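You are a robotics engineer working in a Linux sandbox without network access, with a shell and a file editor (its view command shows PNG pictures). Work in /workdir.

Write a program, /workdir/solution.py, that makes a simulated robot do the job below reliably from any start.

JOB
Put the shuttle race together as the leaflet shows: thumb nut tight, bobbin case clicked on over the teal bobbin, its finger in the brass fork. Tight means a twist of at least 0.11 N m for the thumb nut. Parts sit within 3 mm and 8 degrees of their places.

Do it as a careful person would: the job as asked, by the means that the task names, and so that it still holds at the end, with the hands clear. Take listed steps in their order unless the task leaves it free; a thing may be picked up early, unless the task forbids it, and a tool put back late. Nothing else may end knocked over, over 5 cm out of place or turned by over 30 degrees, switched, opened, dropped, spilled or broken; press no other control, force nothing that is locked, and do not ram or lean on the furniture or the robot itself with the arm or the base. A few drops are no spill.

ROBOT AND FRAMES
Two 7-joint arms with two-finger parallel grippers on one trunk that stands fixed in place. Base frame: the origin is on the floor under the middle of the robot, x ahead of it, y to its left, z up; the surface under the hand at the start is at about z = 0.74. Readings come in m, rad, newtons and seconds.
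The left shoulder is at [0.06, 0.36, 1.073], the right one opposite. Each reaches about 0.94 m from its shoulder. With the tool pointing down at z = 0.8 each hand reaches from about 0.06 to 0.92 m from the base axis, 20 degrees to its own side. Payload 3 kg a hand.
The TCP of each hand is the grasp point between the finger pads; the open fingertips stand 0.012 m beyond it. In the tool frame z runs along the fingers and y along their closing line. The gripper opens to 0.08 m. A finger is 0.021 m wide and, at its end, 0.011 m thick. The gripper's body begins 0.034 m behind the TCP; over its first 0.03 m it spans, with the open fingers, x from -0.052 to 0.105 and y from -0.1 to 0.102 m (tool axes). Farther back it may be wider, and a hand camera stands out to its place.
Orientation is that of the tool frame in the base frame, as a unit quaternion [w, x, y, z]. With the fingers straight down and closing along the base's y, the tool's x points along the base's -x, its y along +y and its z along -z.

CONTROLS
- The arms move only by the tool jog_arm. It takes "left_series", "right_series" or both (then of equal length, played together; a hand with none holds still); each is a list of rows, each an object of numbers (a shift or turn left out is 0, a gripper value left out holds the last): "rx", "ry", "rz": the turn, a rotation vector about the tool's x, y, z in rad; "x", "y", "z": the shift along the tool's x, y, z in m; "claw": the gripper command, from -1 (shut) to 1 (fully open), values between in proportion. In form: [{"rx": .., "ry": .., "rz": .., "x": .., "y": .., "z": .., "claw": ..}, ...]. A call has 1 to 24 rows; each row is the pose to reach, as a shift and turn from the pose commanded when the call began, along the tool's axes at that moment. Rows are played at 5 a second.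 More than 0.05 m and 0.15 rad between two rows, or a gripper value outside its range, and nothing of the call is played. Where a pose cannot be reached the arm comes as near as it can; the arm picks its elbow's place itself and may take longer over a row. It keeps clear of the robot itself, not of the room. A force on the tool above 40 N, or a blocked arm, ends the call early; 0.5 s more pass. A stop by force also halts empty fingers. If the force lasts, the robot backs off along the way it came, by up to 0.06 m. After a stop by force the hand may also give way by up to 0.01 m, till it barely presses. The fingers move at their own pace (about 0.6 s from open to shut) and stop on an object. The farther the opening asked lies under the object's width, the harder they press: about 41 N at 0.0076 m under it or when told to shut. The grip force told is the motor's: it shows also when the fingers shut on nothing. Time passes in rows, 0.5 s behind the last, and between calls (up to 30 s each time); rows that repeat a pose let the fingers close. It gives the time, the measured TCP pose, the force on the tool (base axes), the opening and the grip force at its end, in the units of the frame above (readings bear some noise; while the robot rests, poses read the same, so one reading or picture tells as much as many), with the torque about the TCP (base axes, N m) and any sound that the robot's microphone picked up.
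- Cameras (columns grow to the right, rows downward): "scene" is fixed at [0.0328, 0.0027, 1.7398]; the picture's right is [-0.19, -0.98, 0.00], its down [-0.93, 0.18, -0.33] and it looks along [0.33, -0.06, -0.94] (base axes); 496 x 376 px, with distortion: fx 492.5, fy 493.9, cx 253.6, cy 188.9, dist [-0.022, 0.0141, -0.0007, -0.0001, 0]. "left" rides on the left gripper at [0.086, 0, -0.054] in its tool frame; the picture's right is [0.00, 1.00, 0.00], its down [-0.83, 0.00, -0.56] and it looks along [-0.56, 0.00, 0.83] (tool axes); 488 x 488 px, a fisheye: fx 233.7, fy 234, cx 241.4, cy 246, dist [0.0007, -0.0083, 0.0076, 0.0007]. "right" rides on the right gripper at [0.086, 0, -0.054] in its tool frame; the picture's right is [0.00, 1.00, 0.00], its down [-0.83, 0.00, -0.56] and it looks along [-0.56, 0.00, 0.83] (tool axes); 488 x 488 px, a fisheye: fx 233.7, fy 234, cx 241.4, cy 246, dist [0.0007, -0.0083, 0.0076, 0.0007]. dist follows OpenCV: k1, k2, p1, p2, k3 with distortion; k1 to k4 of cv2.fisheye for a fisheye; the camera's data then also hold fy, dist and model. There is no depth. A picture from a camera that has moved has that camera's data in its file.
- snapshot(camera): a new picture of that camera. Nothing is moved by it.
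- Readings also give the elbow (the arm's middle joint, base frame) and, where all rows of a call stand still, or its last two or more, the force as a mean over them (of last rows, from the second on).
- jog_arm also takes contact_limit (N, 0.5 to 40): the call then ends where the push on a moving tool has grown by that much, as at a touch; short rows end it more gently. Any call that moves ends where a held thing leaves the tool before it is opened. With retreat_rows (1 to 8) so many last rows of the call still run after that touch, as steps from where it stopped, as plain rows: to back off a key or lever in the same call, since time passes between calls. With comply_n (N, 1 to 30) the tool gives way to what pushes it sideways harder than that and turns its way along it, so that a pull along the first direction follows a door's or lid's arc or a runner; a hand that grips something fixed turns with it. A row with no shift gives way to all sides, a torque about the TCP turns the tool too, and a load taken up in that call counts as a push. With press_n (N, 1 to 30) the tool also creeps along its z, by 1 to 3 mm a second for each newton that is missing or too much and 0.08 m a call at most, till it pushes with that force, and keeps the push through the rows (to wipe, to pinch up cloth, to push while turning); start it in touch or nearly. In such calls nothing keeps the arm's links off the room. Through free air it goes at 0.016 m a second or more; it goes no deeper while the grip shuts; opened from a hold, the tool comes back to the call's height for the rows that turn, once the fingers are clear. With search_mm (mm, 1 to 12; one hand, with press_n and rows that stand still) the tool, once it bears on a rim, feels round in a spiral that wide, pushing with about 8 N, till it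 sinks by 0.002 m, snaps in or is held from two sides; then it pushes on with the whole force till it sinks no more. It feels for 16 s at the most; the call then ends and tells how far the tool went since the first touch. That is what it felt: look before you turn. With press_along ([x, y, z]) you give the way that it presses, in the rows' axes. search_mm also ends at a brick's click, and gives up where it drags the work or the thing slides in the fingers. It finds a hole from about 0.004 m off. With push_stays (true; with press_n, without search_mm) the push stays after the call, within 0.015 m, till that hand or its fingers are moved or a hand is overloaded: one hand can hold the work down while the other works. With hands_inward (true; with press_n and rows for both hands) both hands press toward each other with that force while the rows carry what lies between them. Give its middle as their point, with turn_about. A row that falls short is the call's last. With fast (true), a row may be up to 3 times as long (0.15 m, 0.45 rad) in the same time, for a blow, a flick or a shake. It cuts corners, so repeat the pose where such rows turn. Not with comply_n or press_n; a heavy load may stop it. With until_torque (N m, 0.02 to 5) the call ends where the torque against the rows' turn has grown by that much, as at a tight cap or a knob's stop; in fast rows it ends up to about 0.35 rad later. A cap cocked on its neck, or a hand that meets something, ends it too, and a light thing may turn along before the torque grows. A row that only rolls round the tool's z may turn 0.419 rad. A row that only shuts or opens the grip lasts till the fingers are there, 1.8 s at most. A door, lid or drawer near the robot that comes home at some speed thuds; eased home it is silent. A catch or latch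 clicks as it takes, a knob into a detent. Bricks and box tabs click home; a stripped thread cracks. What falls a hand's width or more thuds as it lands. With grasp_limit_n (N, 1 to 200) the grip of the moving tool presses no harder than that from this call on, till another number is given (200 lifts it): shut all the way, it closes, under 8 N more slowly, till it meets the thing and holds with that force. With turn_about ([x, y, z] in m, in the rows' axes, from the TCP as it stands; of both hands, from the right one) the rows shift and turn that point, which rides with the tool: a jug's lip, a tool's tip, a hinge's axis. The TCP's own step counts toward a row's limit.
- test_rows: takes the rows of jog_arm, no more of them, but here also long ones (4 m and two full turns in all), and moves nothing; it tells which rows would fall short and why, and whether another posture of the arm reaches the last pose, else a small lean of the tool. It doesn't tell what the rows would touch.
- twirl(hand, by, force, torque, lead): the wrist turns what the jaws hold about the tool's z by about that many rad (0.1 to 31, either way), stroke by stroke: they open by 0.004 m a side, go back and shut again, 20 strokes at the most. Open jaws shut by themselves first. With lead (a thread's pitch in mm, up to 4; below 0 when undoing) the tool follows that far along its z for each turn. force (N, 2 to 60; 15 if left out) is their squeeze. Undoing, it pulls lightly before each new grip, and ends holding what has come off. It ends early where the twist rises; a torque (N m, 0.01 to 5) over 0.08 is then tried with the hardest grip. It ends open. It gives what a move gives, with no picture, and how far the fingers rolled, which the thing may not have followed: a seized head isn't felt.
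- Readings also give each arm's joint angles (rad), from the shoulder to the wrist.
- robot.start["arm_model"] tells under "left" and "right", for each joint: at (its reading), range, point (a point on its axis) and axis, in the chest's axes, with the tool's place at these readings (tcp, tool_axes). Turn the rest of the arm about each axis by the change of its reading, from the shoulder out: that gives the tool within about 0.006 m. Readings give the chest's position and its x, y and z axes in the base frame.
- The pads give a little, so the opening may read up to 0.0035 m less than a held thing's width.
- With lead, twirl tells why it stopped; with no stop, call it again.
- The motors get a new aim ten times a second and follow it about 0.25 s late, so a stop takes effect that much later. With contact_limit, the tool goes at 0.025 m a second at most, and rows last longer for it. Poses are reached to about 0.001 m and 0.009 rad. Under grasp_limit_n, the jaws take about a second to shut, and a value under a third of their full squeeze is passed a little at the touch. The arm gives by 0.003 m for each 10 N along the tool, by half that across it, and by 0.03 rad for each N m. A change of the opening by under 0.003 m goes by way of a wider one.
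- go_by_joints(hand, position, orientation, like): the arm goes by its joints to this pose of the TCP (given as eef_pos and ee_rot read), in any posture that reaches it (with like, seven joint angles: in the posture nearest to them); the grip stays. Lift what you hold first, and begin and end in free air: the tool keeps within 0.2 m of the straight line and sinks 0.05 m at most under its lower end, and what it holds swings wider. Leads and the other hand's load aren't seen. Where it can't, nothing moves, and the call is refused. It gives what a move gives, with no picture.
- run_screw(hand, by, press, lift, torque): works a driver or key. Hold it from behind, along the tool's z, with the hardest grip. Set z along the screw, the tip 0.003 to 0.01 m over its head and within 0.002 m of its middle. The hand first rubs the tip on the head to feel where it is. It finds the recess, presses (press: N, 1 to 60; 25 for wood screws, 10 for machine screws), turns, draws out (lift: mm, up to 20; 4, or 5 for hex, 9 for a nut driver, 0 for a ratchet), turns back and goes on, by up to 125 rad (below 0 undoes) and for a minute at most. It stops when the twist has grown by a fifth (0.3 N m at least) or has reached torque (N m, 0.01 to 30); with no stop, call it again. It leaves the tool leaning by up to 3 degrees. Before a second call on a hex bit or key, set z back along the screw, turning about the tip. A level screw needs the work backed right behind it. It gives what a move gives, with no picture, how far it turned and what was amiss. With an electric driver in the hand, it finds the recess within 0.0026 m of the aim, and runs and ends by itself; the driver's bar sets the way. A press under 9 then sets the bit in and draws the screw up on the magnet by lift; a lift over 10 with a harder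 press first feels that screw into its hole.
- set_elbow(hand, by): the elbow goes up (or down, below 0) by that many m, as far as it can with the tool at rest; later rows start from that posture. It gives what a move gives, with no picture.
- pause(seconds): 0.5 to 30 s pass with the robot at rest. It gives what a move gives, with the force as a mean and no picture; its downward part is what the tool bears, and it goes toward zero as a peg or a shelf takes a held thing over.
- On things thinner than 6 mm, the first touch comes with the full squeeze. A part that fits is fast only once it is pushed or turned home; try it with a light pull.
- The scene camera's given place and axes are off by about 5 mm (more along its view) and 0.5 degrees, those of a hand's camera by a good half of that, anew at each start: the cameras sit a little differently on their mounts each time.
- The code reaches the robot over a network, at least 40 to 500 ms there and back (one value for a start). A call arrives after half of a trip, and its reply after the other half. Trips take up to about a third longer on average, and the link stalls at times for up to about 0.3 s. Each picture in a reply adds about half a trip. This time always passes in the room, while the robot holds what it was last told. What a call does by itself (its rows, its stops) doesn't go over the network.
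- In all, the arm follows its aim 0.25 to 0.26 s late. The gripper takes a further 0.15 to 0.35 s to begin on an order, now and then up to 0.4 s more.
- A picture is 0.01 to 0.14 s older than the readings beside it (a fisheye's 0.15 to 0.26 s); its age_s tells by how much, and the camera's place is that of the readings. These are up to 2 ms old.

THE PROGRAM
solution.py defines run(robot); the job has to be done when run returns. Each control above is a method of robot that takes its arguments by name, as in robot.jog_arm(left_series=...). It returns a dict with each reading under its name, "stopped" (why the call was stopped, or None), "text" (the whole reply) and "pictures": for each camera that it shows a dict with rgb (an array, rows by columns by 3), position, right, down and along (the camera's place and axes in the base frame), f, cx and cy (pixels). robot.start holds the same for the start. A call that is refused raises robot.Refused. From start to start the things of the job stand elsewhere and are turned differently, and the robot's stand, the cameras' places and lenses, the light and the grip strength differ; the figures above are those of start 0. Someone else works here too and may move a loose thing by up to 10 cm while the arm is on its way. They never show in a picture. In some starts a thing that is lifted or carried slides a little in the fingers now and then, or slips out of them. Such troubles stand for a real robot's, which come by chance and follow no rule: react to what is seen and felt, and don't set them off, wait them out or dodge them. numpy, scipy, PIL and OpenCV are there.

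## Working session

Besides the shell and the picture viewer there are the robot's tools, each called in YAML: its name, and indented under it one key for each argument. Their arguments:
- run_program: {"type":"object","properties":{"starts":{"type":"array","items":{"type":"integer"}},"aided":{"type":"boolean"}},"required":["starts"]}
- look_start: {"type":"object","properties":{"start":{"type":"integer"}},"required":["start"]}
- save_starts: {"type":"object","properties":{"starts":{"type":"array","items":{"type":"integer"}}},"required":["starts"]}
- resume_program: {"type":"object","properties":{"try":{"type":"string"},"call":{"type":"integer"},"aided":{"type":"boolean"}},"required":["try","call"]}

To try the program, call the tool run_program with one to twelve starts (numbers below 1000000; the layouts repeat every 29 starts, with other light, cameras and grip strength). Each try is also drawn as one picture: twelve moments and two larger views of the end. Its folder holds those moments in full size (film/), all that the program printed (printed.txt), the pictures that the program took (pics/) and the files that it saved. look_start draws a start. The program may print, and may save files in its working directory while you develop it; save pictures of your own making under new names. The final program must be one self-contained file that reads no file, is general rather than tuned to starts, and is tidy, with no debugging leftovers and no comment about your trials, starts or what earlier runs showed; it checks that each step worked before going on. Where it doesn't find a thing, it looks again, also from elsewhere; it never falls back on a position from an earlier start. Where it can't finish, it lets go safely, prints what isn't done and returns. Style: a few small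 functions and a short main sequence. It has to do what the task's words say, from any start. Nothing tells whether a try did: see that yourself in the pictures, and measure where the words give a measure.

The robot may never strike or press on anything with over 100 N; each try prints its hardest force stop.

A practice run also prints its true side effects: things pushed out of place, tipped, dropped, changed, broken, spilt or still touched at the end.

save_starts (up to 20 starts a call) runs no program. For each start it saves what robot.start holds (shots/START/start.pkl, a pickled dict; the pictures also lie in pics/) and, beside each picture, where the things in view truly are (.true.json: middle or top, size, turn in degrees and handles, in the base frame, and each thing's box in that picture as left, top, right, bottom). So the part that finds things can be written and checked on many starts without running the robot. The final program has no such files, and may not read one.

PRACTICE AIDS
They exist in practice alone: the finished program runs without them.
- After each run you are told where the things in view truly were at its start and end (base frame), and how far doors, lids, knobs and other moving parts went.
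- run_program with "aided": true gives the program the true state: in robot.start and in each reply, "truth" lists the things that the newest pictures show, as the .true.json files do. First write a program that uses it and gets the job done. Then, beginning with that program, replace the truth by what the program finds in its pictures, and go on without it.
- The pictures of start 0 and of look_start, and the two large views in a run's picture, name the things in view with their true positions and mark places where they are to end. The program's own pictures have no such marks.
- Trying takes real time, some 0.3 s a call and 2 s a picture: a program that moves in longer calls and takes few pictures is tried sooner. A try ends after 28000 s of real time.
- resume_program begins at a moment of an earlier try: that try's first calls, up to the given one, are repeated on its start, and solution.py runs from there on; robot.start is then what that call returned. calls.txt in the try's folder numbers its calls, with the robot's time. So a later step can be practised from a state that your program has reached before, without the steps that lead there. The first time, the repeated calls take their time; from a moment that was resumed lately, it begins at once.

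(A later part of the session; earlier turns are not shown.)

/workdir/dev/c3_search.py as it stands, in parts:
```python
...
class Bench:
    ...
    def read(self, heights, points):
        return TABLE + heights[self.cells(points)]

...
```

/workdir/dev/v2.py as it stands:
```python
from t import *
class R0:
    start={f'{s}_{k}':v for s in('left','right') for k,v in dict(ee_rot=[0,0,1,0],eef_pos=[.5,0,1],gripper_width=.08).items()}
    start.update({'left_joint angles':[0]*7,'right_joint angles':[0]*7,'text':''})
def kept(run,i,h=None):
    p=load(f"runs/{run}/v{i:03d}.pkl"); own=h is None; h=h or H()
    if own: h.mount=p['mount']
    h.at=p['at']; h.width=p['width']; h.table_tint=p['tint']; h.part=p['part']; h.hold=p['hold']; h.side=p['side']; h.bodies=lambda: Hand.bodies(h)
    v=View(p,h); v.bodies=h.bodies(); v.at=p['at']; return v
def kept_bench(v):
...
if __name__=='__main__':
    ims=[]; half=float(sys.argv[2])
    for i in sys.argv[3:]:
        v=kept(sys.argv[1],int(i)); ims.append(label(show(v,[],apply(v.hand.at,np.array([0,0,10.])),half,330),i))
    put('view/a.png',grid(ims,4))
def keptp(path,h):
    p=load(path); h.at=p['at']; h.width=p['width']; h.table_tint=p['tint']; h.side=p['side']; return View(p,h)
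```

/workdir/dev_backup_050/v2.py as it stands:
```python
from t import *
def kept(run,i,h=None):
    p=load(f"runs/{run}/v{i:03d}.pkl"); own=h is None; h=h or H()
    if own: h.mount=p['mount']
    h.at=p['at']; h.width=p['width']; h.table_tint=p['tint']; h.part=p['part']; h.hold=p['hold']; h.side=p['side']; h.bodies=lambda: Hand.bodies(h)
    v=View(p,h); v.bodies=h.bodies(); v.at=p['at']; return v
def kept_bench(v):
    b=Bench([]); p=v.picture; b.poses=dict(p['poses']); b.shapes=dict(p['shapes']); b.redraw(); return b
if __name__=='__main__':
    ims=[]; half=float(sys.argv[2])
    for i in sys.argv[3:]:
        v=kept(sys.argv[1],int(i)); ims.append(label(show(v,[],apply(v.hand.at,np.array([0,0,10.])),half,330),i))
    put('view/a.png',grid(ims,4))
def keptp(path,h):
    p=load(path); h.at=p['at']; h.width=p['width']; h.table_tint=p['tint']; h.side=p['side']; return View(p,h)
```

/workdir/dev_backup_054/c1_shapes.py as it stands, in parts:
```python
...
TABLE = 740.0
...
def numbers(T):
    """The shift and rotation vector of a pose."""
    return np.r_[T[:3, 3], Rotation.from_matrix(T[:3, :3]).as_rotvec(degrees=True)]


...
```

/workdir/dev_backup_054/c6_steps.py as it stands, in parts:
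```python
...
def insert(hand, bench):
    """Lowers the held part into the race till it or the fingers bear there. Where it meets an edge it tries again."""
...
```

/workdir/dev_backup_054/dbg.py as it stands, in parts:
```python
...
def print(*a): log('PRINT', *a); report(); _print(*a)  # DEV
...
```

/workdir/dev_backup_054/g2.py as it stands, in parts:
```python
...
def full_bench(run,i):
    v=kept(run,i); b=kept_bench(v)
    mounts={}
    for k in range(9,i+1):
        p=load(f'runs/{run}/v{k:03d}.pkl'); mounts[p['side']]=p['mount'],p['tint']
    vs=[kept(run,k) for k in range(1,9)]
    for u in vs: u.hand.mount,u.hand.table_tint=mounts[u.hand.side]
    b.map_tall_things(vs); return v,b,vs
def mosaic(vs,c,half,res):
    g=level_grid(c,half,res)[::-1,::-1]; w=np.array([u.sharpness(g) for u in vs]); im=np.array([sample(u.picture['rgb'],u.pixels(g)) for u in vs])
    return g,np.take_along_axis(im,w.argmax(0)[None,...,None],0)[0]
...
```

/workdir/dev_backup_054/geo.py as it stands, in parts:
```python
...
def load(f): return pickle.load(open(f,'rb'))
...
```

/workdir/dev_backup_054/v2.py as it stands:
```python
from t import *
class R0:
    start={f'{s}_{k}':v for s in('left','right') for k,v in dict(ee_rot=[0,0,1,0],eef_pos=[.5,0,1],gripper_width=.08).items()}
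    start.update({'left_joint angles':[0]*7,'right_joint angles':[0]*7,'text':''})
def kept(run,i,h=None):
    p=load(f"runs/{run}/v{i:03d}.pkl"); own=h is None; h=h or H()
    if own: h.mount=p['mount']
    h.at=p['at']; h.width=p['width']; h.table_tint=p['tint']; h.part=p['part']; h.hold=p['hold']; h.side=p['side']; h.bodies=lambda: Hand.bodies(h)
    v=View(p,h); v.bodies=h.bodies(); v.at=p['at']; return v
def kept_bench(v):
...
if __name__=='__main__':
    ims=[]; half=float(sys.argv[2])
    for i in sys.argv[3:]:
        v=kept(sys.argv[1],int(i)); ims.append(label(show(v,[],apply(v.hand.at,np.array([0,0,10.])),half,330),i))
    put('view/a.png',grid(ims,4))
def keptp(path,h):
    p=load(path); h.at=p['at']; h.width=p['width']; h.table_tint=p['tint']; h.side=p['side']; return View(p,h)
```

```bash
cd /workdir; cat dev/c6_steps.py
```

```text
# ---------------------------------------------------------------- picking and placing

def grips(name):
    """The grips on an upright part: TCP pose in the part's frame, width, cost, and whether it fits at the seat."""
    def grip(turn, x, y, tips, width, cost, fits=True):
        return [(pose(rz=turn) @ pose(x, y, tips + abs(tilt) / 7, rz=flip) @ DOWN @ pose(ry=tilt) @ pose(z=-TIP),
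                 width, cost + abs(tilt) / 2, fits and not tilt)
                for flip in (0, 180) for tilt in ((0, -14, 14) if tips > 2 else (0, -7, 7))]

    if name == 'hook':
        ways = [grip(turn, x, 6.1, tips, 17.4, abs(turn) / 20 + abs(x) + tips - 6.5)
                for turn in range(-35, 36, 7) for x in (0, -4, 4) for tips in (6.5, 10)]
        ways += [grip(90 + turn, 4.5, 0, 6.5, 28.2, 6 + abs(turn) / 10) for turn in (-10, 0, 10)]
    elif name == 'ring':
        ways = [grip(90, x, 0, 5.2, 13.8, 24.8 - x, x > 20) for x in (24.8, 21, 17)]
        ways += [grip(turn, 39, 0, 1.2, 13.7, 10, False) for turn in (0, 180)]
        ways += [grip(turn, 0, 28.5, 1.2, 30.6, 10, False) for turn in (-90, 90)]
        ways += [grip(turn, 0, 0, 1.2, 53.8, 4 + abs(turn) / 20) for turn in range(-45, 46, 15)]
    elif name == 'case':
        ways = [grip(90 + turn, x, 0, tips, 24.6, abs(x) + tips - 8, abs(turn) == 40)
                for turn in range(-40, 41, 10) for x in (0, -4, 4) for tips in (8, 11.5)]
    else:
        width, depths = {'bobbin': (20.2, (3, 6.5)), 'nut': (19.4, (3.5, 6.5, 11.5))}[name]
        ways = [grip(turn, x, 0, tips, width, abs(x) + tips - depths[0])
                for turn in range(0, 180, 10) for x in (0, -4, 4, -7, 7) for tips in depths]
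    return [way for pair in ways for way in pair]


def seat_cost(hand, bench, T, wide=False):
    return hand.strain(T) + bench.overlap(apply(T, BODY), wide) / 2


def fingertips(tool, width):
    return apply(tool, np.array([[0, width / 2, TIP], [0, -width / 2, TIP]]))


def grip_cost(hand, bench, tool, width, wide=False):
    """What speaks against a grip: strain, things in the way, and that one like it has failed before."""
    missed = sum(np.exp(-cdist(fingertips(tool, width), miss, 'sqeuclidean') / 20).sum() for miss in hand.misses)
    return seat_cost(hand, bench, tool, wide) + 3 * bench.overlap(apply(tool, hull(width + 8)[len(BODY):])) + 12 * missed


def choose_grip(bench, name, T):
    """The best hand and grip, the grip's width, and whether the part can go to its seat in it."""
    ways, seat = [(hand, *way) for hand in bench.hands for way in grips(name)], bench.poses['race'] @ SEATS[name]
    here = np.array([cost + grip_cost(hand, bench, T @ G, width) + hand.parked for hand, G, width, cost, _ in ways])
    there = np.array([0.6 * hand.stretch(seat[:3, 3]) + (0 if name in ROUND else seat_cost(hand, bench, seat @ G))
                      if fits else np.inf for hand, G, _, _, fits in ways])
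    there -= there.min()
    best = (here + np.minimum(there, 20)).argmin()
    log('grip', ways[best][0].side, name, numbers(ways[best][1] @ DOWN)[[0, 1, 2, 5]], ways[best][2], 'cost', here[best], there[best], 'roll', ways[best][0].roll(T @ ways[best][1]), 'lean', lean(ways[best][1] @ DOWN))  # DEV
    return *ways[best][:3], there[best] < 20


def pick(hand, bench, name, T, G, width):
    """Grips a part gently, so that it is not flung if it slips, and lifts it a little."""
    hand.misses.append(fingertips(T @ G, width))
    hand.travel(T @ G @ pose(z=-24), bench, width + 8)
    view = hand.look()
    follow_up(view, bench)
    seen, support = fit([view], SHAPES[name], T, (2, 2, 0.3, 0.5, 0.5, 3), hand.bodies())
    log('hover', name, support, numbers(inv(T) @ seen))  # DEV
    if support < 0.2:
        raise Trouble(f'the {name} is no longer there')
    if hand.move(T @ G @ pose(z=-5), step=2, contact_limit=4):
        hand.move(T @ G, step=0.8, contact_limit=4)
    short = -apply(inv(T @ G), hand.at[:3, 3])[2]
    if short > 3:
        raise Trouble(f'a finger met something beside the {name}')
    hand.grip(width - 4.2)
    hand.rest()
    hand.part, hand.span = name, width
    hand.hold = hand.gripped = inv(hand.at) @ T
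    hand.hold[1, 3] = inv(G)[1, 3]
    del bench.poses[name]
    bench.redraw()
    hand.first_seen = seen_in_hand(hand.look(), hand)
    log('gripped', name, 'short', short, 'width', hand.width, width, CLOCK[1][hand.side + '_gripper_force'])  # DEV
    if abs(hand.width - width + 0.7) > 1.6 or not hand.move(pose(z=10) @ hand.aim, step=3, contact_limit=5):
        release(hand, bench)
        raise Trouble(f'the {name} did not come up')
    hand.misses.pop()
    bench.sounds.clear()


def holding(hand):
    return hand.part and hand.width > hand.span - 2.6


def release(hand, bench):
    """Opens the fingers, draws them back, and notes where the part should now be."""
    name, T = hand.part, hand.at @ hand.hold
    hand.grip(hand.span + 6)
    hand.part, bench.poses[name] = None, T
    hand.move(hand.aim @ pose(z=-26), step=9)
    bench.redraw()


def free_spot(hand, bench):
    """A bare place on the table near the hand, well away from everything, that both hands reach."""
    grid = level_grid((520, -50), (220, 350), 10).reshape(-1, 3)
    cells = bench.cells(grid)
    room = np.minimum(bench.room, ndimage.distance_transform_edt(bench.wide == 0) + 20)[cells]
    clear = ndimage.distance_transform_edt(bench.tall == 0)[cells]
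    cost = (norm(grid - hand.at[:3, 3], axis=1) / 10 + 2 * np.maximum(75 - room, 0) + np.maximum(120 - clear, 0)
            + sum(other.stretch(grid + [20, 0, 0]) for other in bench.hands))
    return pose(*grid[cost.argmin()])


def set_down(hand, bench, goal=None):
    """Lowers the held part onto a free spot, the tool turned as in the goal (else so that the part is level)."""
    spot, tool = free_spot(hand, bench), inv(hand.hold) if goal is None else goal
    points = apply(tool @ hand.hold, creases(SHAPES[hand.part])[:, :3])
    tool = pose(*-points.mean(0)[:2], -min(*points[:, 2], *apply(tool, hull(hand.span))[:, 2] - 1.5)) @ tool
    goal = min((spot @ pose(rz=turn) @ tool for turn in range(0, 360, 10)),
               key=lambda T: seat_cost(hand, bench, T, wide=True) + abs(hand.roll(T)) / 30)
    hand.travel(pose(z=14) @ goal, bench)
    hand.move(pose(z=-1) @ goal, step=0.8, contact_limit=3)
    release(hand, bench)


def purchase(points, tool):
    """Where the pads would close on these points: the tool's pose, the width, and a cost if they would bear badly."""
    x, y, z = apply(inv(tool), points).T
    between, on_pad = y[(abs(x) < 12) & (z < TIP + 1.5)], (abs(x) < 8.5) & (abs(z - 2) < 8.5)
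    sides = [np.c_[x, z][on_pad & (abs(y - end) < 0.9)] for end in (between.min(initial=99), between.max(initial=-99))]
    if min(map(len, sides)) == 0:
        return tool, 0, np.inf
    cost = 80 / min(map(len, sides)) ** 0.5 + norm(sides[0].mean(0) - sides[1].mean(0))
    return tool @ pose(y=(between.min() + between.max()) / 2), np.ptp(between) + 0.7, cost


def upturns(hand, bench, name, T):
    """Ways to grip a tipped part and tilt the tool so that it comes up: cost, grip, width and the tool's last tilt."""
    points, tilts = apply(T, lattice(SHAPES[name], 0.7)), (-28, -14, 0, 18, 36, 52)
    fallen, ground = np.degrees(np.arctan2(T[1, 2], T[0, 2])), points[:, 2].min()
    for turn, first, x, lift in product(range(0, 360, 180 if lean(T) < 160 else 30), tilts, range(-12, 13, 3), (1.5, 4, 8)):
        tool = pose(*points.mean(0)[:2], rz=fallen + turn) @ pose(x) @ DOWN @ pose(ry=first)
        tool, width, cost = purchase(points, pose(z=ground + lift - apply(tool, hull(0))[:, 2].min()) @ tool)
        last = min((DOWN @ pose(ry=tilt) for tilt in tilts), key=lambda last: lean(last @ inv(tool) @ T))
        drop = apply(last @ inv(tool), points[::7])[:, 2].min() - apply(last, hull(0))[:, 2].min()
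        cost += lean(last @ inv(tool) @ T) / 4 + max(drop, 0) + grip_cost(hand, bench, tool, width, wide=True)
        yield cost, inv(T) @ tool, width, last


def turn_up(hand, bench, name, T):
    """Turns a tipped part as far towards upright as the wrist can, and sets it down."""
    cost, G, width, last = min(upturns(hand, bench, name, T), key=lambda way: way[0])
    log('turn up', name, cost, numbers(G), width, lean(last @ inv(G)), 'tilts', lean(T @ G @ DOWN), lean(last @ DOWN))  # DEV
    pick(hand, bench, name, T, G, width)
    set_down(hand, bench, last)


def seen_in_hand(view, hand):
    """The held part's pose in the hand as a picture shows it, where it may have slid or swung since it was gripped."""
    swing = {'ring': pose(ry=10), 'case': pose(rz=8)}.get(hand.part)
    swings = [np.eye(4)] + ([] if swing is None else [swing, inv(swing)])
    starts = [hand.at @ pose(z=slid) @ swing @ hand.gripped for slid in (0, 3.5) for swing in swings]
    seen, support = best_fit([view], SHAPES[hand.part], starts, (0.8, 0.8, 3, 3, 3, 3), hand.bodies()[:1])
    log('in hand', hand.part, support, numbers(inv(hand.at) @ seen @ inv(hand.gripped)), hand.width, err(hand.part, seen))  # DEV
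    return inv(hand.at) @ seen if support > 0.25 else hand.gripped


def check_hold(view, hand):
    """Makes sure that the part is still held, and notes where it is if it has slid or swung."""
    if not holding(hand):
        raise Trouble(f'the {hand.part} slipped out')
    seen = seen_in_hand(view, hand)
    change = numbers(seen @ inv(hand.first_seen)) * [1, 0, 1, 0, 1, 1]
    hand.hold = pose(*change * (abs(change[2:]) > [1.8, 1, 2.5, 2.5]).any()) @ hand.gripped
    hand.alt = hand.gripped, seen, seen @ inv(hand.first_seen) @ hand.gripped  # DEV
    if change[2] > 4.2:
        raise Trouble(f'the {hand.part} slid to the fingertips')


# Heights in the race: where a part begins to meet it, where the part comes to bear, where the fingertips do.
DEPTHS = {'hook': (29, 22, 28), 'bobbin': (40, 23.6, 37), 'ring': (43, 28, 38), 'nut': (43, 38.5, 32.5),
          'case': (40, 23.6, 41)}
NUDGES = [(0.1 * k * np.cos(2.4 * k), 0.1 * k * np.sin(2.4 * k)) for k in range(10)]


def insert(hand, bench):
    """Lowers the held part into the race till it or the fingers bear there. Where it meets an edge it tries again."""
    name = hand.part
    meets, bears, tips = DEPTHS[name]
    turns = [pose(rz=turn) for turn in range(0, 360, 10 if name in ROUND else 360)]

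    def tool(turn, height, x=0, y=0):
        return bench.poses['race'] @ pose(x, y, height - SEATS[name][2, 3]) @ SEATS[name] @ turn @ inv(hand.hold)

    for nudge in NUDGES:
        turn = min(turns, key=lambda turn: seat_cost(hand, bench, tool(turn, bears))
                   + abs(hand.roll(tool(turn, bears)) - hand.roll(hand.aim)) / 100)
        hand.travel(tool(turn, max(meets + 10, 51)), bench)
        view = watch_race(hand, bench)
        if view is None:
            continue
        check_hold(view, hand)
        hand.move(tool(turn, meets + 3, *nudge), step=5, contact_limit=3)
        hand.move(tool(turn, bears - 2, *nudge), step=1, contact_limit=3)
        hand.rest()
        at = inv(bench.poses['race']) @ hand.at
        above = min((at @ hand.hold)[2, 3] - bears, at[2, 3] - TIP - tips)
        log('insert', hand.side, name, np.array(nudge), 'above', above, 'base', numbers(at @ hand.hold)[[0, 1, 2, 5]], 'tips', at[2, 3] - TIP, tell(name))  # DEV
        if TRUTH: log('  ALT', name, *np.round([*[v for H in hand.alt for v in (hand.at @ H)[:3, 3] - true_pose(name)[:3, 3]], *(bench.poses['race'] - true_pose('race'))[:2, 3], *hand.at[:2, 0], above], 2))  # DEV
        if above < 1.3 and holding(hand):
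            release(hand, bench)
            bench.poses[name] = bench.poses['race'] @ SEATS[name]
            return
    raise Trouble(f'the {name} does not go in')


def carry(bench, name, T):
    """Picks a part up and puts it into the race, or else down again where it is easier to take."""
    if lean(T) > 30:
        return turn_up(hand_for(bench, T), bench, name, T)
    hand, G, width, fits = choose_grip(bench, name, T)
    pick(hand, bench, name, T, G, width)
    if fits:
        insert(hand, bench)
    else:
        set_down(hand, bench)


def sits(bench, name, T, proud):
    """Whether a part at this pose is in its seat, or stands at most so far proud of it."""
    x, y, z, _, _, turn = numbers(inv(bench.poses['race'] @ SEATS[name]) @ T)
    log('sits', name, np.array([x, y, z, turn, lean(T)]), tell(name))  # DEV
    return np.hypot(x, y) < 2.7 and -3 < z < proud and lean(T) < 5 and (name in ROUND or abs(turn) < 6)


# ---------------------------------------------------------------- fastening

def tighten(hand, bench):
    """Turns the nut on in strokes till three of them stop at more than the twist asked for. As the wrist swings back
    after such a stop, the last turn is a slow one, in which the pads slip at about 0.19 N m."""
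    nut = bench.poses['nut']

    def tool(roll, turned):
        return hand.above(bench.poses['race'] @ SEATS['nut'], max(nut[2, 3] - TABLE + 7 - turned / 450, 39.5) + TIP, roll)

    rolls = np.arange(130, -131, -10)
    costs = np.array([bench.overlap(apply(tool(roll, 9000), BODY)) for roll in rolls])
    labels, _ = ndimage.label(costs <= np.sort(costs)[5])
    rolls = rolls[labels == np.bincount(labels[labels > 0]).argmax()][:25]
    hand.travel(pose(z=15) @ tool(rolls[0], 0), bench, 27)
    if not watch_race(hand, bench):
        raise Trouble('the race was moved')
    turned, stops = 0, 0
    while stops < 3 and turned < 3600:
        hand.grip(27, grasp_limit_n=200)
        hand.follow([hand.aim @ pose(rz=-turn) for turn in np.arange(20, rolls[0] - hand.roll(hand.aim) + 1, 20)])
        hand.move(tool(rolls[0], turned), step=5, contact_limit=8)
        hand.grip(0, grasp_limit_n=23)
        hand.jog([hand.aim @ pose(z=turn / 450, rz=turn) for turn in rolls[0] - rolls[2::2]], until_torque=0.125)
        turned, stops = turned + max(rolls[0] - hand.roll(hand.at), 20), stops + ('torque' in hand.stopped)
        log('stroke', turned, stops, hand.width, CLOCK[1][hand.side + '_gripper_force'], CLOCK[1][hand.side + '_torque'], numbers(inv(bench.poses['race'] @ SEATS['nut']) @ hand.at)[:3], tell('nut'), err('race', bench.poses['race']))  # DEV
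    if stops == 3:
        hand.jog([hand.aim @ pose(z=turn / 40, rz=turn) for turn in np.linspace(2.5, 60, 24)])
        log('last turn', hand.stopped, hand.width, CLOCK[1][hand.side + '_torque'], tell('nut'), err('race', bench.poses['race']))  # DEV
    hand.grip(27, grasp_limit_n=200)
    hand.move(pose(z=26) @ hand.aim)
    bench.poses['nut'] = bench.poses['race'] @ SEATS['nut']
    return stops == 3


def click_on(hand, bench):
    """Presses the case down with the shut fingers till it snaps on."""
    top = min((hand.above(bench.poses['case'], SEATS['case'][2, 3] + 18 + TIP, roll) for roll in range(-130, 131, 10)),
              key=lambda T: seat_cost(hand, bench, T) + abs(T[:3, 1] @ bench.poses['race'][:3, 0]))
    hand.travel(pose(z=22) @ top, bench, 0)
    if not watch_race(hand, bench):
        raise Trouble('the race was moved')
    hand.move(pose(z=5) @ top, step=3, contact_limit=4)
    for force in 8, 18:
        hand.move(pose(z=-7) @ top, step=0.7, contact_limit=force)
        log('press', force, hand.at[2, 3] - top[2, 3], bench.sounds, tell('case'))  # DEV
        if 'snap' in str(bench.sounds):
            break
    hand.move(pose(z=26) @ top)
    return 'snap' in str(bench.sounds)


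# How a part is made fast, and how far it may stand proud of its seat before that.
FASTENINGS = {'nut': (tighten, 7.5), 'case': (click_on, 4)}


# ---------------------------------------------------------------- the job

def let_go(bench):
    """Puts down what a hand still holds, and gets the fingers clear."""
    for hand in bench.hands:
        with suppress(Trouble):
            if holding(hand):
                set_down(hand, bench)
        with suppress(Trouble):
            if hand.part:
                release(hand, bench)
            elif hand.at[2, 3] < TABLE + 100:
                hand.move(hand.aim @ pose(z=-30))


def fit_part(bench, name):
    """Looks where a part is and takes the next step with it, until it is seen to be fast in its seat."""
    fasten, proud = FASTENINGS.get(name, (None, 2.3))
    state = 'loose'
    for _ in range(20):
        try:
            T = locate(bench, name)
            if T is None:
                break
            if state == 'jammed' or not sits(bench, name, T, proud):
                state = 'loose'
                carry(bench, name, T)
            elif not fasten or state == 'fast' and sits(bench, name, T, 2.5):
                return bench.build_in(name)
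            else:
                state = 'fast' if fasten(hand_for(bench, T), bench) else 'jammed'
        except Trouble as trouble:
            print(f'Looking again: {trouble}.')
            let_go(bench)
    raise Trouble(f'the {name} is lost or would not go on')


def run(robot):
    robot = Spy(robot)  # DEV
    bench, to_do = Bench(robot), list(SEATS)
    try:
        get_bearings(bench)
        log('stock', *[(k, err(k, bench.poses[k])[:2]) for k in SEATS if k in bench.poses])  # DEV
        while to_do:
            fit_part(bench, to_do[0])
            to_do.pop(0)
        print('The shuttle race is together.')
    except Trouble as trouble:
        print(f'Gave up: {trouble}. Not fitted: {", ".join(to_do)}.')
    let_go(bench)
    for hand in bench.hands:
        with suppress(Trouble):
            hand.travel(hand.home, bench)
    log('end', *[(k, *tell(k)[1:]) for k in SEATS])  # DEV
    report()  # DEV
```

```bash
cd /workdir; cat dev/r3.py dev/ds.py; cat /tmp/r3.log | tail -5; ps aux | grep r3 | head; ls -la --time-style=full-iso /tmp/cand | head -5;  ls -la --time-style=full-iso /tmp/cand | tail -3
```

```text
# near recognition: dump candidates
from ds import *
from multiprocessing import Pool
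cv2.setNumThreads(1)
MID=dict(hook=(0,3.75,8.75),bobbin=(0,0,5.7),ring=(0,0,6.2),nut=(0,0,8),case=(0,5.8,9))
def centre(name,T): return apply(T,np.array(MID[name]))
PAR.update(gate=.4,colour=.4)
def one(k):
    d=D[k]; name=d['name']; views,b,spot=item(d); seat=b.poses['race']@SEATS[name]; out=[]
    shape,others=SHAPES[name],[(b.shapes['race'],b.poses['race'])]
    def add(stage,T,s,**more):
        P=apply(T,creases(shape)[:,:3]); gap=P[:,2]-b.read(b.solid,P)
        out.append(dict(stage=stage,T=T,s=s,c=[v.contrast(name,T) for v in views],lean=lean(T),e=centre(name,T)-d['c'],sunk=(b.read(b.ground,P)-P[:,2]).max(),gap=gap.min(),
            seat=numbers(inv(seat)@T),**more))
    def near(stage,T):
        starts=[T]+[T@pose(rz=180)]*(name=='ring')
        if lean(T)<30:
            for S in starts: add(stage+'flat',*fit(views,shape,S,FLAT,others))
            starts+=[S@lying(name,180,180,centred=False) for S in starts if name not in ('bobbin','ring')]
        sight=views[0].eye-T[:3,3]
        for S in starts:
            add(stage+'rest',*fit(views,shape,b.resting(name,S),ASKEW,others)); add(stage+'up',*fit(views,shape,pose(*7*sight/sight[2])@S,ASKEW,others))
    if apart(spot,seat)<30: near('seat',seat)
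    for n,(sc,T) in enumerate(sightings(views[0],b,name,[np.eye(4)],spot)[:3]): near(f'A{n}',T)
    for n,(sc,T) in enumerate(sightings(views[0],b,name,[lying(name,*w) for w in TIPPED[name]],spot)[:12]): near(f'B{n}',T)
    merit=lambda r: r['s']+0.2*np.mean(r['c'])
    for rnd in range(2):
        top=sorted(out,key=merit,reverse=True); picks=[]
        for r in top:
            if all(norm(numbers(inv(r['T'])@p['T']))>6 for p in picks): picks.append(r)
            if len(picks)==2: break
        for n,r in enumerate(picks):
            M=pose(*centre(name,r['T']))
            for nud in pose(),pose(rx=14),pose(rx=-14),pose(ry=14),pose(ry=-14),pose(rz=14),pose(rz=-14):
                add(f'C{rnd}{n}',*fit(views,shape,M@nud@inv(M)@r['T'],ASKEW,others))
    pickle.dump(out,open(f'/tmp/cand/{k}.pkl','wb'))
D=pickle.load(open('dev/ds.pkl','rb'))
if __name__=='__main__':
    import os; os.makedirs('/tmp/cand',exist_ok=True); rng=np.random.default_rng(0)
    tip=[k for k,d in enumerate(D) if d['d']<32 and tipped(d)]
    up=[k for k,d in enumerate(D) if d['d']<32 and not tipped(d) and (d['run'] in('053_start120','053_start121') or rng.random()<(.45 if norm(d['rel'][:2])<70 and d['run']>='054' else .13))]
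    far=[k for k,d in enumerate(D) if d['d']>60 and rng.random()<(.22 if d['name']=='nut' else .5)]
    print(len(tip),len(up),len(far),flush=True)
    ks=tip+list(rng.permutation(up+far))
    for _ in Pool(2).imap_unordered(one,ks): pass
    print('done')
from v2 import *
import re
def index():
    D=[]
    for f in sorted(glob.glob('runs/04[3-9]*/log.txt')+glob.glob('runs/0[5-9]*/log.txt')):
        run=f.split('/')[1]; seen=set()
        for l in open(f):
            m=re.match(r'\[(\d+) .*\] (?:inspect \w+|SAMPLE) (\w+)',l)
            if not m or int(m[1]) in seen: continue
            i,name=int(m[1]),m[2]; seen.add(i)
            try: p=load(f'runs/{run}/v{i:03d}.pkl'); q=load(f'runs/{run}/v{i-1:03d}.pkl')
            except FileNotFoundError: continue
            if NAME[name] not in p['truth']: continue
            t=p['truth'][NAME[name]]; c=np.array(t['centre'])*1000
            spot=(apply(q['at'],np.array([65,0,0.]))+apply(p['at'],np.array([10,0,0.])))/2
            rc=true_pose(p['truth'],'race')
            D.append(dict(run=run,i=i,name=name,c=c,tilt=t['tilt'],yaw=t['yaw'],spot=spot,d=norm((spot-c)[:2]),rel=apply(inv(rc),c),sample='SAMPLE' in l))
    pickle.dump(D,open('dev/ds.pkl','wb')); return D
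def item(d):
    v=kept(d['run'],d['i']-1); w=kept(d['run'],d['i'],v.hand); b=kept_bench(w); b.poses.pop(d['name'],None)
    if d['run'][:3]=='054':   # parts left lying by the experiment
        pass
    for u in v,w: u.hand.at=u.at; follow_up(u,b)
    spot=pose(*d['spot'][:2],float(b.read(b.ground,d['spot'])))
    return [v,w],b,spot
def tipped(d): return 10<d['tilt']<(170 if d['name']=='bobbin' else 181)
if __name__=='__main__':
    D=index(); import collections
    print(len(D),collections.Counter((d['name'],'far' if d['d']>45 else 'tipped' if tipped(d) else 'up') for d in D))
144 143 152
agent     6064  0.0  0.0   4320  2660 ?        S    21:20   0:00 grep r3
total 1308
drwxr-xr-x 2 agent agent  4096 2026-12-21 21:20:05.971294509 +0000 .
drwxrwxrwt 5 root  root   4096 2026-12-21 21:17:51.739300537 +0000 ..
-rw-r--r-- 1 agent agent 40766 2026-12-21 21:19:28.395296196 +0000 1009.pkl
-rw-r--r-- 1 agent agent 24773 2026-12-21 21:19:20.995296529 +0000 1012.pkl
-rw-r--r-- 1 agent agent 29095 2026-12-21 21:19:10.975401937 +0000 971.pkl
-rw-r--r-- 1 agent agent 29095 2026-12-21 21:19:17.058733903 +0000 972.pkl
-rw-r--r-- 1 agent agent 26934 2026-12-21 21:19:17.218835469 +0000 973.pkl
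```

```bash
cd /workdir; cat dev/dbg.py dev/exp50.py dev/v2.py dev/g2.py
```

```text
import pickle, os, time  # DEV
np.set_printoptions(precision=2, suppress=True, linewidth=200, legacy='1.25')  # DEV
KEPT = []; CLOCK = [0, None]; TRUTH = {}; CALLS = [0]; LINES = []  # DEV
NAME = dict(race='shuttle race', hook='shuttle hook', ring='race ring', case='bobbin case', nut='thumb nut', bobbin='teal bobbin', tray='shuttle parts tray')  # DEV
def log(*a): LINES.append(' '.join(map(str, [f'[{len(KEPT)} c{CALLS[0]} {CLOCK[0]:.0f}s]', *[round(float(v), 2) if isinstance(v, (float, np.floating)) else v for v in a]])))  # DEV
def report(): open('log.txt', 'w').write('\n'.join(LINES) + '\n')  # DEV
_print = print  # DEV
def print(*a): log('PRINT', *a); report(); _print(*a)  # DEV
def keep(view, **more):  # DEV
    h = view.hand; b = BENCH[0] if BENCH else None  # DEV
    pickle.dump(dict(view.picture, side=h.side, mount=h.mount, at=h.at, width=h.width, part=h.part, hold=h.hold, tint=getattr(h, 'table_tint', None), truth=dict(TRUTH), call=CALLS[0], joints=CLOCK[1][h.side + '_joint angles'], poses=dict(b.poses), shapes=dict(b.shapes), **more), open(f'v{len(KEPT) + 1:03d}.pkl', 'wb')); KEPT.append(1); report()  # DEV
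BENCH = []; _init = Bench.__init__  # DEV
def _spy_init(self, hands): _init(self, hands); BENCH[:] = [self]  # DEV
Bench.__init__ = _spy_init  # DEV
def true_pose(k):  # DEV
    t = TRUTH[NAME[k]]; c = np.array(t['centre']) * 1000  # DEV
    return pose(c[0], c[1], t['foot_top_z'][0] * 1000, rz=t['yaw'] + (90 if k == 'tray' else 0)) @ pose(y=-dict(hook=3.75, case=5.8).get(k, 0))  # DEV
def err(k, T):  # DEV
    if T is None or NAME[k] not in TRUTH: return np.zeros(0) if T is None else np.r_[T[:3, 3], heading(T), lean(T)].round(1)  # DEV
    R = true_pose(k); return np.r_[(T - R)[:3, 3], wrap(heading(T) - heading(R)) * (k not in ROUND), lean(T), TRUTH[NAME[k]]['tilt']].round(1)  # DEV
def tell(k): return ('true', numbers(inv(true_pose('race')) @ true_pose(k))[[0, 1, 2, 5]].round(1), TRUTH[NAME[k]]['tilt']) if NAME[k] in TRUTH else ''  # DEV
class Spy:  # DEV
    def __init__(s, robot): s.r = robot; s.start = robot.start; s.Refused = robot.Refused; TRUTH.update({t['name']: t for t in robot.start.get('truth') or []})  # DEV
    def __getattr__(s, n):  # DEV
        def f(**k):  # DEV
            r = getattr(s.r, n)(**k); CALLS[0] += 1; TRUTH.update({t['name']: t for t in r.get('truth') or []}); return r  # DEV
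        return f  # DEV
RNG = np.random.default_rng(0)
def true_spot(bench, name, off):
    c = np.array(TRUTH[NAME[name]]['centre']) * 1000
    p = c + np.r_[RNG.uniform(-off, off, 2), 0]
    return pose(p[0], p[1], float(bench.read(bench.ground, p)))
def likely_spots(bench, name, last):
    if last is not None and apart(last, true_spot(bench, name, 0)) < 25: yield last
    yield true_spot(bench, name, 8)
def drop(bench, name):
    T = locate(bench, name)
    if T is None or lean(T) > 30: return False
    hand, G, width, fits = choose_grip(bench, name, T)
    pick(hand, bench, name, T, G, width)
    kind = RNG.choice(['table', 'edge', 'top', 'tray'], p=[.3, .3, .25, .15])
    a = RNG.uniform(0, 360)
    spot = dict(table=free_spot(hand, bench), edge=bench.poses['race'] @ pose(RNG.uniform(-60, 60), RNG.choice([-1, 1]) * RNG.uniform(30, 46)),
                top=bench.poses['race'] @ pose(rz=a) @ pose(RNG.uniform(3, 25)), tray=bench.poses['tray'] @ pose(*RNG.choice([(44, 70), (90, 0), (0, 110), (0, 0)])))[kind]
    if hand.stretch(spot[:3, 3]) > 10: spot, kind = free_spot(hand, bench), 'table'
    tilt = RNG.choice([-28, 0, 40, 52]) if kind in ('top', 'edge') else RNG.choice([45, 52])
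    if name == 'ring': tilt = tilt / 2
    goals = [hand.above(spot, 30, roll) @ pose(ry=tilt) for roll in range(-100, 101, 20)]
    body = np.vstack([hull(hand.width + 8), apply(hand.hold, creases(SHAPES[name])[::8, :3])])
    goals = [pose(z=bench.headroom(apply(g, body))) @ g for g in goals]
    goal = min(goals, key=lambda g: g[2, 3] + hand.strain(g) + RNG.uniform(0, 5))
    hand.travel(goal, bench)
    release(hand, bench)
    hand.robot.pause(seconds=2)
    v = look_at(hand, bench, spot, 0, 260); follow_up(v, bench)
    log('HIGH', name, kind, tilt, tell(name))
    spot = true_spot(bench, name, 12)
    h = hand_for(bench, spot)
    for ahead in 65, 10: follow_up(look_at(h, bench, spot, ahead), bench)
    log('SAMPLE', name, spot[:3, 3], tell(name))
    bench.poses[name] = true_spot(bench, name, 5)
    return TRUTH[NAME[name]]['tilt'] % 180 < 10
def run(robot):
    global RNG
    RNG = np.random.default_rng(int(abs(robot.start['left_eef_pos'][0] * 1e4)) + int(np.array(robot.start['pictures']['left']['rgb']).sum()))
    robot = Spy(robot); bench = Bench(robot)
    get_bearings(bench)
    for name in SEATS:
        for _ in range(3):
            try:
                if not drop(bench, name): break
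            except Trouble as t:
                log('PRINT', t); let_go(bench)
        ok = False
        for _ in range(5):
            try:
                T = locate(bench, name)
                if T is None: break
                if sits(bench, name, T, dict(nut=7.5, case=4).get(name, 2.3)): bench.build_in(name); ok = True; break
                carry(bench, name, T)
            except Trouble as t:
                log('PRINT', t); let_go(bench)
        log('RESULT', name, ok, tell(name))
    report()
from t import *
class R0:
    start={f'{s}_{k}':v for s in('left','right') for k,v in dict(ee_rot=[0,0,1,0],eef_pos=[.5,0,1],gripper_width=.08).items()}
    start.update({'left_joint angles':[0]*7,'right_joint angles':[0]*7,'text':''})
def kept(run,i,h=None):
    p=load(f"runs/{run}/v{i:03d}.pkl"); own=h is None; h=h or H()
    if own: h.mount=p['mount']
    h.at=p['at']; h.width=p['width']; h.table_tint=p['tint']; h.part=p['part']; h.hold=p['hold']; h.side=p['side']; h.bodies=lambda: Hand.bodies(h)
    v=View(p,h); v.bodies=h.bodies(); v.at=p['at']; return v
def kept_bench(v):
    b=Bench(R0); p=v.picture; b.poses=dict(p['poses']); b.shapes=dict(p['shapes']); b.redraw(); return b
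if __name__=='__main__':
    ims=[]; half=float(sys.argv[2])
    for i in sys.argv[3:]:
        v=kept(sys.argv[1],int(i)); ims.append(label(show(v,[],apply(v.hand.at,np.array([0,0,10.])),half,330),i))
    put('view/a.png',grid(ims,4))
def keptp(path,h):
    p=load(path); h.at=p['at']; h.width=p['width']; h.table_tint=p['tint']; h.side=p['side']; return View(p,h)
from v2 import *
import sys,t
class R:
    start={f'{s}_{k}':v for s in('left','right') for k,v in dict(ee_rot=[0,0,1,0],eef_pos=[.5,0,1],gripper_width=.08).items()}
    start.update({'left_joint angles':[0]*7,'right_joint angles':[0]*7,'text':''})
t.CLOCK=[0,None]; t.log=lambda *a:None
def full_bench(run,i):
    v=kept(run,i); b=kept_bench(v)
    mounts={}
    for k in range(9,i+1):
        p=load(f'runs/{run}/v{k:03d}.pkl'); mounts[p['side']]=p['mount'],p['tint']
    vs=[kept(run,k) for k in range(1,9)]
    for u in vs: u.hand.mount,u.hand.table_tint=mounts[u.hand.side]
    b.map_tall_things(vs); return v,b,vs
def mosaic(vs,c,half,res):
    g=level_grid(c,half,res)[::-1,::-1]; w=np.array([u.sharpness(g) for u in vs]); im=np.array([sample(u.picture['rgb'],u.pixels(g)) for u in vs])
    return g,np.take_along_axis(im,w.argmax(0)[None,...,None],0)[0]
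if __name__=='__main__':
    v,b,vs=full_bench(sys.argv[1],int(sys.argv[2])); name=sys.argv[3]
    T=b.poses.pop(name) if name in b.poses else true_pose(v.picture['truth'],name); b.redraw()
    g,im=mosaic(vs,(580,-50),(330,620),1); im=gam(im,0.7).copy(); tall=b.read(b.tall,g)-TABLE
    for lv,col in (1,(255,0,0)),(40,(255,255,0)),(80,(0,255,255)):
        m=(tall>lv).astype(np.uint8); im[(m-cv2.erode(m,np.ones((3,3))))>0]=col
    put('view/a.png',im)
    for h in b.hands:
        rows=[]
        for G,w,c,f in grips(name):
            P=apply(T@G,hull(w+8)); n=len(BODY)
            rows.append((c+h.strain(T@G)+b.overlap(P), c,h.strain(T@G),b.overlap(P[:n]),b.overlap(P[n:]),h.roll(T@G),lean(T@G@DOWN),w,*G[:3,3]))
        print(h.side); print(np.array(sorted(rows)[:6]).round(1)); print(np.array(sorted([r for r in rows if r[4]<1])[:6]).round(1))
```

```bash
cd /workdir; grep -n -A14 "turn up bobbin" runs/054_start9/log.txt | cut -c1-220 | head -40; sed -n '255,290p' runs/054_start9/calls.txt | cut -c1-200
```

```text
110:[61 c263 406s] turn up bobbin 14.21 [ -0.45   7.87   8.89  81.38 -78.94  62.84] 20.44 23.35 tilts 14.0 52.0
111-[61 c265 414s]   SHORT left [537.  136.8 779.8] 100.6 [ 0.74  0.5  -0.29  2.34 -0.36  0.2   1.38] : row 1
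112-[61 c265 414s]   elbow [ 1.32  0.69 -0.71  2.3   0.75  0.28  0.56] [ 0.74  0.5  -0.29  2.34 -0.36  0.2   1.38] [-0.1  0.8  0.3] 2.0 
113-[62 c268 416s]    follow tray 0.48 [-1.27  0.26  0.18] [-1.   0.2  0.   0.5  0.   0. ]
114-[62 c268 416s] hover bobbin 0.63 [-0.42  1.34 -0.07 -0.05 -0.03 -0.  ]
115-[63 c274 424s] in hand bobbin 0.45 [-2.61 -0.05  0.53  0.01 12.06  0.13] 19.6 [ 5.3  2.9 10.1 -0.  77.3 90. ]
116-[63 c274 424s] gripped bobbin short -0.52 width 19.6 20.44 16.6
117-[64 c282 439s]    follow tray 0.62 [-0.16  0.15 -0.4 ] [-1.2  0.4  0.   0.1  0.   0. ]
118-[64 c282 439s]    follow race 0.52 [ 0.46  1.11 -0.09] [-0.2  1.1 -0.  -0.7  0.   0. ]
119-[65 c286 443s]    follow tray 0.56 [-0.12 -0.1   0.03] [-1.3  0.3  0.   0.2  0.   0. ]
120-[65 c286 443s]    follow race 0.51 [ 0.45 -0.06  0.07] [ 0.2  1.1 -0.  -0.6  0.   0. ]
121-[65 c286 443s] inspect left bobbin [(0.62, 0), (0.58, 2), (0.57, 2), (0.21, 24), (0.16, 30)] [0.  0.5 0.  0.  0.  0. ]
122-[65 c286 443s] located bobbin [0.  0.5 0.  0.  0.  0. ]
123-[65 c286 443s] sits bobbin [  55.68 -105.99  -23.7    -3.05    0.  ] ('true', array([  54.7, -106.1,    0. , -147. ]), 0)
124-[65 c286 443s] grip left bobbin [ -0.   0.  15. -70.] 20.2 cost 0.02 0.0 roll 4.24 lean 0.0
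255 398.1 s snapshot
256 399.7 s jog_arm
257 400.8 s pause
258 401.8 s pause
259 401.9 s snapshot
260 403.4 s jog_arm
261 404.4 s pause
262 405.5 s pause
263 405.6 s snapshot
264 411.8 s jog_arm
265 413.8 s set_elbow
266 414.8 s pause
267 415.9 s pause
268 416.0 s snapshot
269 418.8 s jog_arm
270 420.8 s jog_arm
271 422.2 s jog_arm
272 423.2 s pause
273 424.4 s pause
274 424.5 s snapshot
275 425.9 s jog_arm
276 429.8 s jog_arm
277 432.7 s jog_arm
278 434.3 s jog_arm
279 435.5 s jog_arm
280 438.2 s jog_arm
281 439.2 s pause
282 439.3 s snapshot
283 441.2 s jog_arm
284 442.2 s pause
285 443.3 s pause
286 443.4 s snapshot
287 448.0 s jog_arm
288 449.1 s pause
289 450.1 s pause
290 450.2 s snapshot
```

```bash
cd /workdir; grep -n -B6 -A6 "a finger met" runs/054_start5/log.txt | cut -c1-260 | head -70
```

```text
105-[61 c259 408s] inspect right ring [(0.63, 24), (0.58, 24), (0.37, 18), (0.33, 18), (0.25, 0)] [-0.7  1.9 17.2  0.4 24.3 24. ]
106-[61 c259 408s] located ring [-0.7  1.9 17.2  0.4 24.3 24. ]
107-[61 c259 408s] sits ring [ 40.2   46.97 -16.8  -23.45  24.34] ('true', array([ 39.7,  49.3,  -6. , -22. ]), 24)
108-[61 c259 408s] grip right ring [  0.   21.   17.2 -90. ] 13.8 cost 3.8 0.02 roll 0.65 lean 0.0
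109-[62 c262 413s]    follow tray 0.0 [ 0.  0. -0.] [ 0.7  0.4 -0.   0.2  0.   0. ]
110-[62 c262 413s] hover ring 0.75 [ 0.37 -0.56 -0.1  -0.26  0.09  0.02]
111:[62 c263 416s] PRINT a finger met something beside the ring
112-[63 c267 420s]    follow race 0.51 [ 0.28 -0.14 -0.04] [ 0.2  0.  -0.   0.2  0.   0. ]
113-[64 c270 423s] inspect right ring [(0.66, 24), (0.64, 24), (0.63, 24), (0.63, 24), (0.6, 24)] [-0.8  1.9 17.2  0.4 24.3 24. ]
114-[64 c270 423s] located ring [-0.8  1.8 17.4  0.4 24.2 24. ]
115-[64 c270 423s] sits ring [ 40.06  47.1  -16.65 -23.41  24.24] ('true', array([ 39.7,  49.3,  -6. , -22. ]), 24)
116-[64 c270 423s] grip left ring [ 0.  24.8 17.2 90. ] 13.8 cost 3.74 0.0 roll 1.77 lean 0.0
117-[65 c275 437s]    follow race 0.63 [ 0.09  0.17 -0.14] [ 0.2 -0.2  0.   0.1  0.   0. ]
118-[65 c275 437s] hover ring 0.66 [ 0.18  0.06 -0.07  0.05  0.06 -0.05]
119:[65 c277 441s] PRINT a finger met something beside the ring
120-[66 c281 445s]    follow race 0.63 [0.02 0.17 0.04] [ 0.3 -0.3  0.   0.1  0.   0. ]
121-[67 c284 448s]    follow race 0.69 [-0.07 -0.15  0.01] [ 0.3 -0.2  0.   0.1  0.   0. ]
122-[67 c284 448s] inspect left ring [(0.65, 24), (0.62, 24), (0.62, 24), (0.62, 24), (0.55, 24)] [-1.   1.6 17.3  0.3 24.2 24. ]
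123-[67 c284 448s] located ring [-1.   1.6 17.4  0.3 24.4 24. ]
124-[67 c284 448s] sits ring [ 40.13  47.08 -16.64 -23.46  24.35] ('true', array([ 39.7,  49.3,  -6. , -22. ]), 24)
125-[67 c284 448s] grip right ring [  0.   24.8  17.2 -90. ] 13.8 cost 15.07 0.03 roll 0.78 lean 0.0
126-[68 c289 462s]    follow tray 0.0 [ 0.  0. -0.] [ 0.7  0.4 -0.   0.2  0.   0. ]
127-[68 c289 462s] hover ring 0.72 [-0.21 -0.48 -0.12 -0.23  0.19  0.02]
128:[68 c290 465s] PRINT a finger met something beside the ring
129-[68 c293 469s]   SHORT right [390.7 142.8 811.5] 5.01 [ 1.24  0.58 -0.25  2.01  0.25  0.58 -1.04] : row 1
130-[68 c293 469s]   elbow [ 1.55  0.66 -0.56  1.99  0.57  0.66 -1.24] [ 1.24  0.58 -0.25  2.01  0.25  0.58 -1.04] [ 0.5 -0.6 -0.3] 1.2 
131-[69 c295 470s]    follow race 0.5 [-0.   -0.28  0.11] [0.2 0.1 0.  0.2 0.  0. ]
132-[70 c298 473s] inspect right ring [(0.66, 24), (0.65, 24), (0.65, 24), (0.65, 24), (0.58, 24)] [-1.   2.  17.   0.4 24.4 24. ]
133-[70 c298 473s] located ring [-1.   2.  17.   0.4 24.4 24. ]
134-[70 c298 473s] sits ring [ 40.06  46.96 -16.99 -23.42  24.39] ('true', array([ 39.7,  49.3,  -6. , -22. ]), 24)
135-[70 c298 473s] grip left ring [ 0.  21.  17.2 90. ] 13.8 cost 16.28 0.0 roll 1.47 lean 0.0
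136-[70 c300 481s]   SHORT right [ 422.6 -359.9 1379.3] -45.13 [ 0.59 -0.51 -0.36  1.72 -0.18  1.9   0.21] : row 1
137-[70 c300 481s]   elbow [ 0.78 -0.56 -0.47  1.72 -0.26  1.92  0.29] [ 0.59 -0.51 -0.36  1.72 -0.18  1.9   0.21] [ 0.3  0.2 -0.1] 1.1 
138-[71 c304 489s]    follow race 0.65 [ 0.14  0.28 -0.14] [ 0.2 -0.2  0.   0.1  0.   0. ]
139-[71 c304 489s] hover ring 0.67 [ 0.14  0.16  0.02  0.15  0.08 -0.06]
140:[71 c305 492s] PRINT a finger met something beside the ring
141-[72 c309 496s]    follow race 0.62 [-0.3   0.28  0.01] [ 0.6 -0.3  0.   0.1  0.   0. ]
142-[73 c313 500s]    follow race 0.7 [ 0.2  -0.15  0.08] [ 0.3 -0.3  0.   0.2  0.   0. ]
143-[73 c313 500s] inspect left ring [(0.63, 24), (0.63, 24), (0.63, 24), (0.59, 24), (0.53, 24)] [-0.8  1.6 17.4  0.2 24.4 24. ]
144-[73 c313 500s] located ring [-0.8  1.7 17.4  0.2 24.4 24. ]
145-[73 c313 500s] sits ring [ 39.99  46.97 -16.57 -23.54  24.43] ('true', array([ 39.7,  49.3,  -6. , -22. ]), 24)
146-[73 c313 500s] grip left ring [  0.   -0.   13.2 135. ] 53.8 cost 29.64 0.22 roll 40.75 lean 0.0
```

```bash
cd /workdir; cat > /tmp/q.py <<'E'
import sys; sys.path.insert(0,'dev')
from g2 import *
v,b,vs=full_bench('054_start9',63)
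p=v.picture
print({k:(np.round(np.array(t['centre'])*1000),t.get('size'),t['yaw']) for k,t in p['truth'].items()})
print(numbers(p['at']))
p=load('runs/054_start9/v064.pkl'); print(numbers(p['at'])); print({k:(np.round(np.array(t['centre'])*1000),t['yaw']) for k,t in p['truth'].items()})
for i in range(1,66):
    p=load(f'runs/054_start9/v{i:03d}.pkl')
    for k,t in p['truth'].items():
        if 'leaf' in k: print(i,np.round(np.array(t['centre'])*1000,1),t['yaw'],p['side'],numbers(p['at'])[:3].round())
g,im=mosaic(vs,(580,-50),(330,620),1); im=gam(im,0.7).copy(); tall=b.read(b.tall,g)-TABLE
for lv,col in (1,(255,0,0)),(40,(255,255,0)),(80,(0,255,255)):
    m=(tall>lv).astype(np.uint8); im[(m-cv2.erode(m,np.ones((3,3))))>0]=col
put('view/a.png',im)
E
python3 /tmp/q.py 2>&1 | awk 'NR<=4 || 1' | cut -c1-900 | uniq -f1 | head -80
```

```text
Traceback (most recent call last):
  File "/tmp/q.py", line 5, in <module>
    print({k:(np.round(np.array(t['centre'])*1000),t.get('size'),t['yaw']) for k,t in p['truth'].items()})
                                                                 ~^^^^^^^
KeyError: 'yaw'
```

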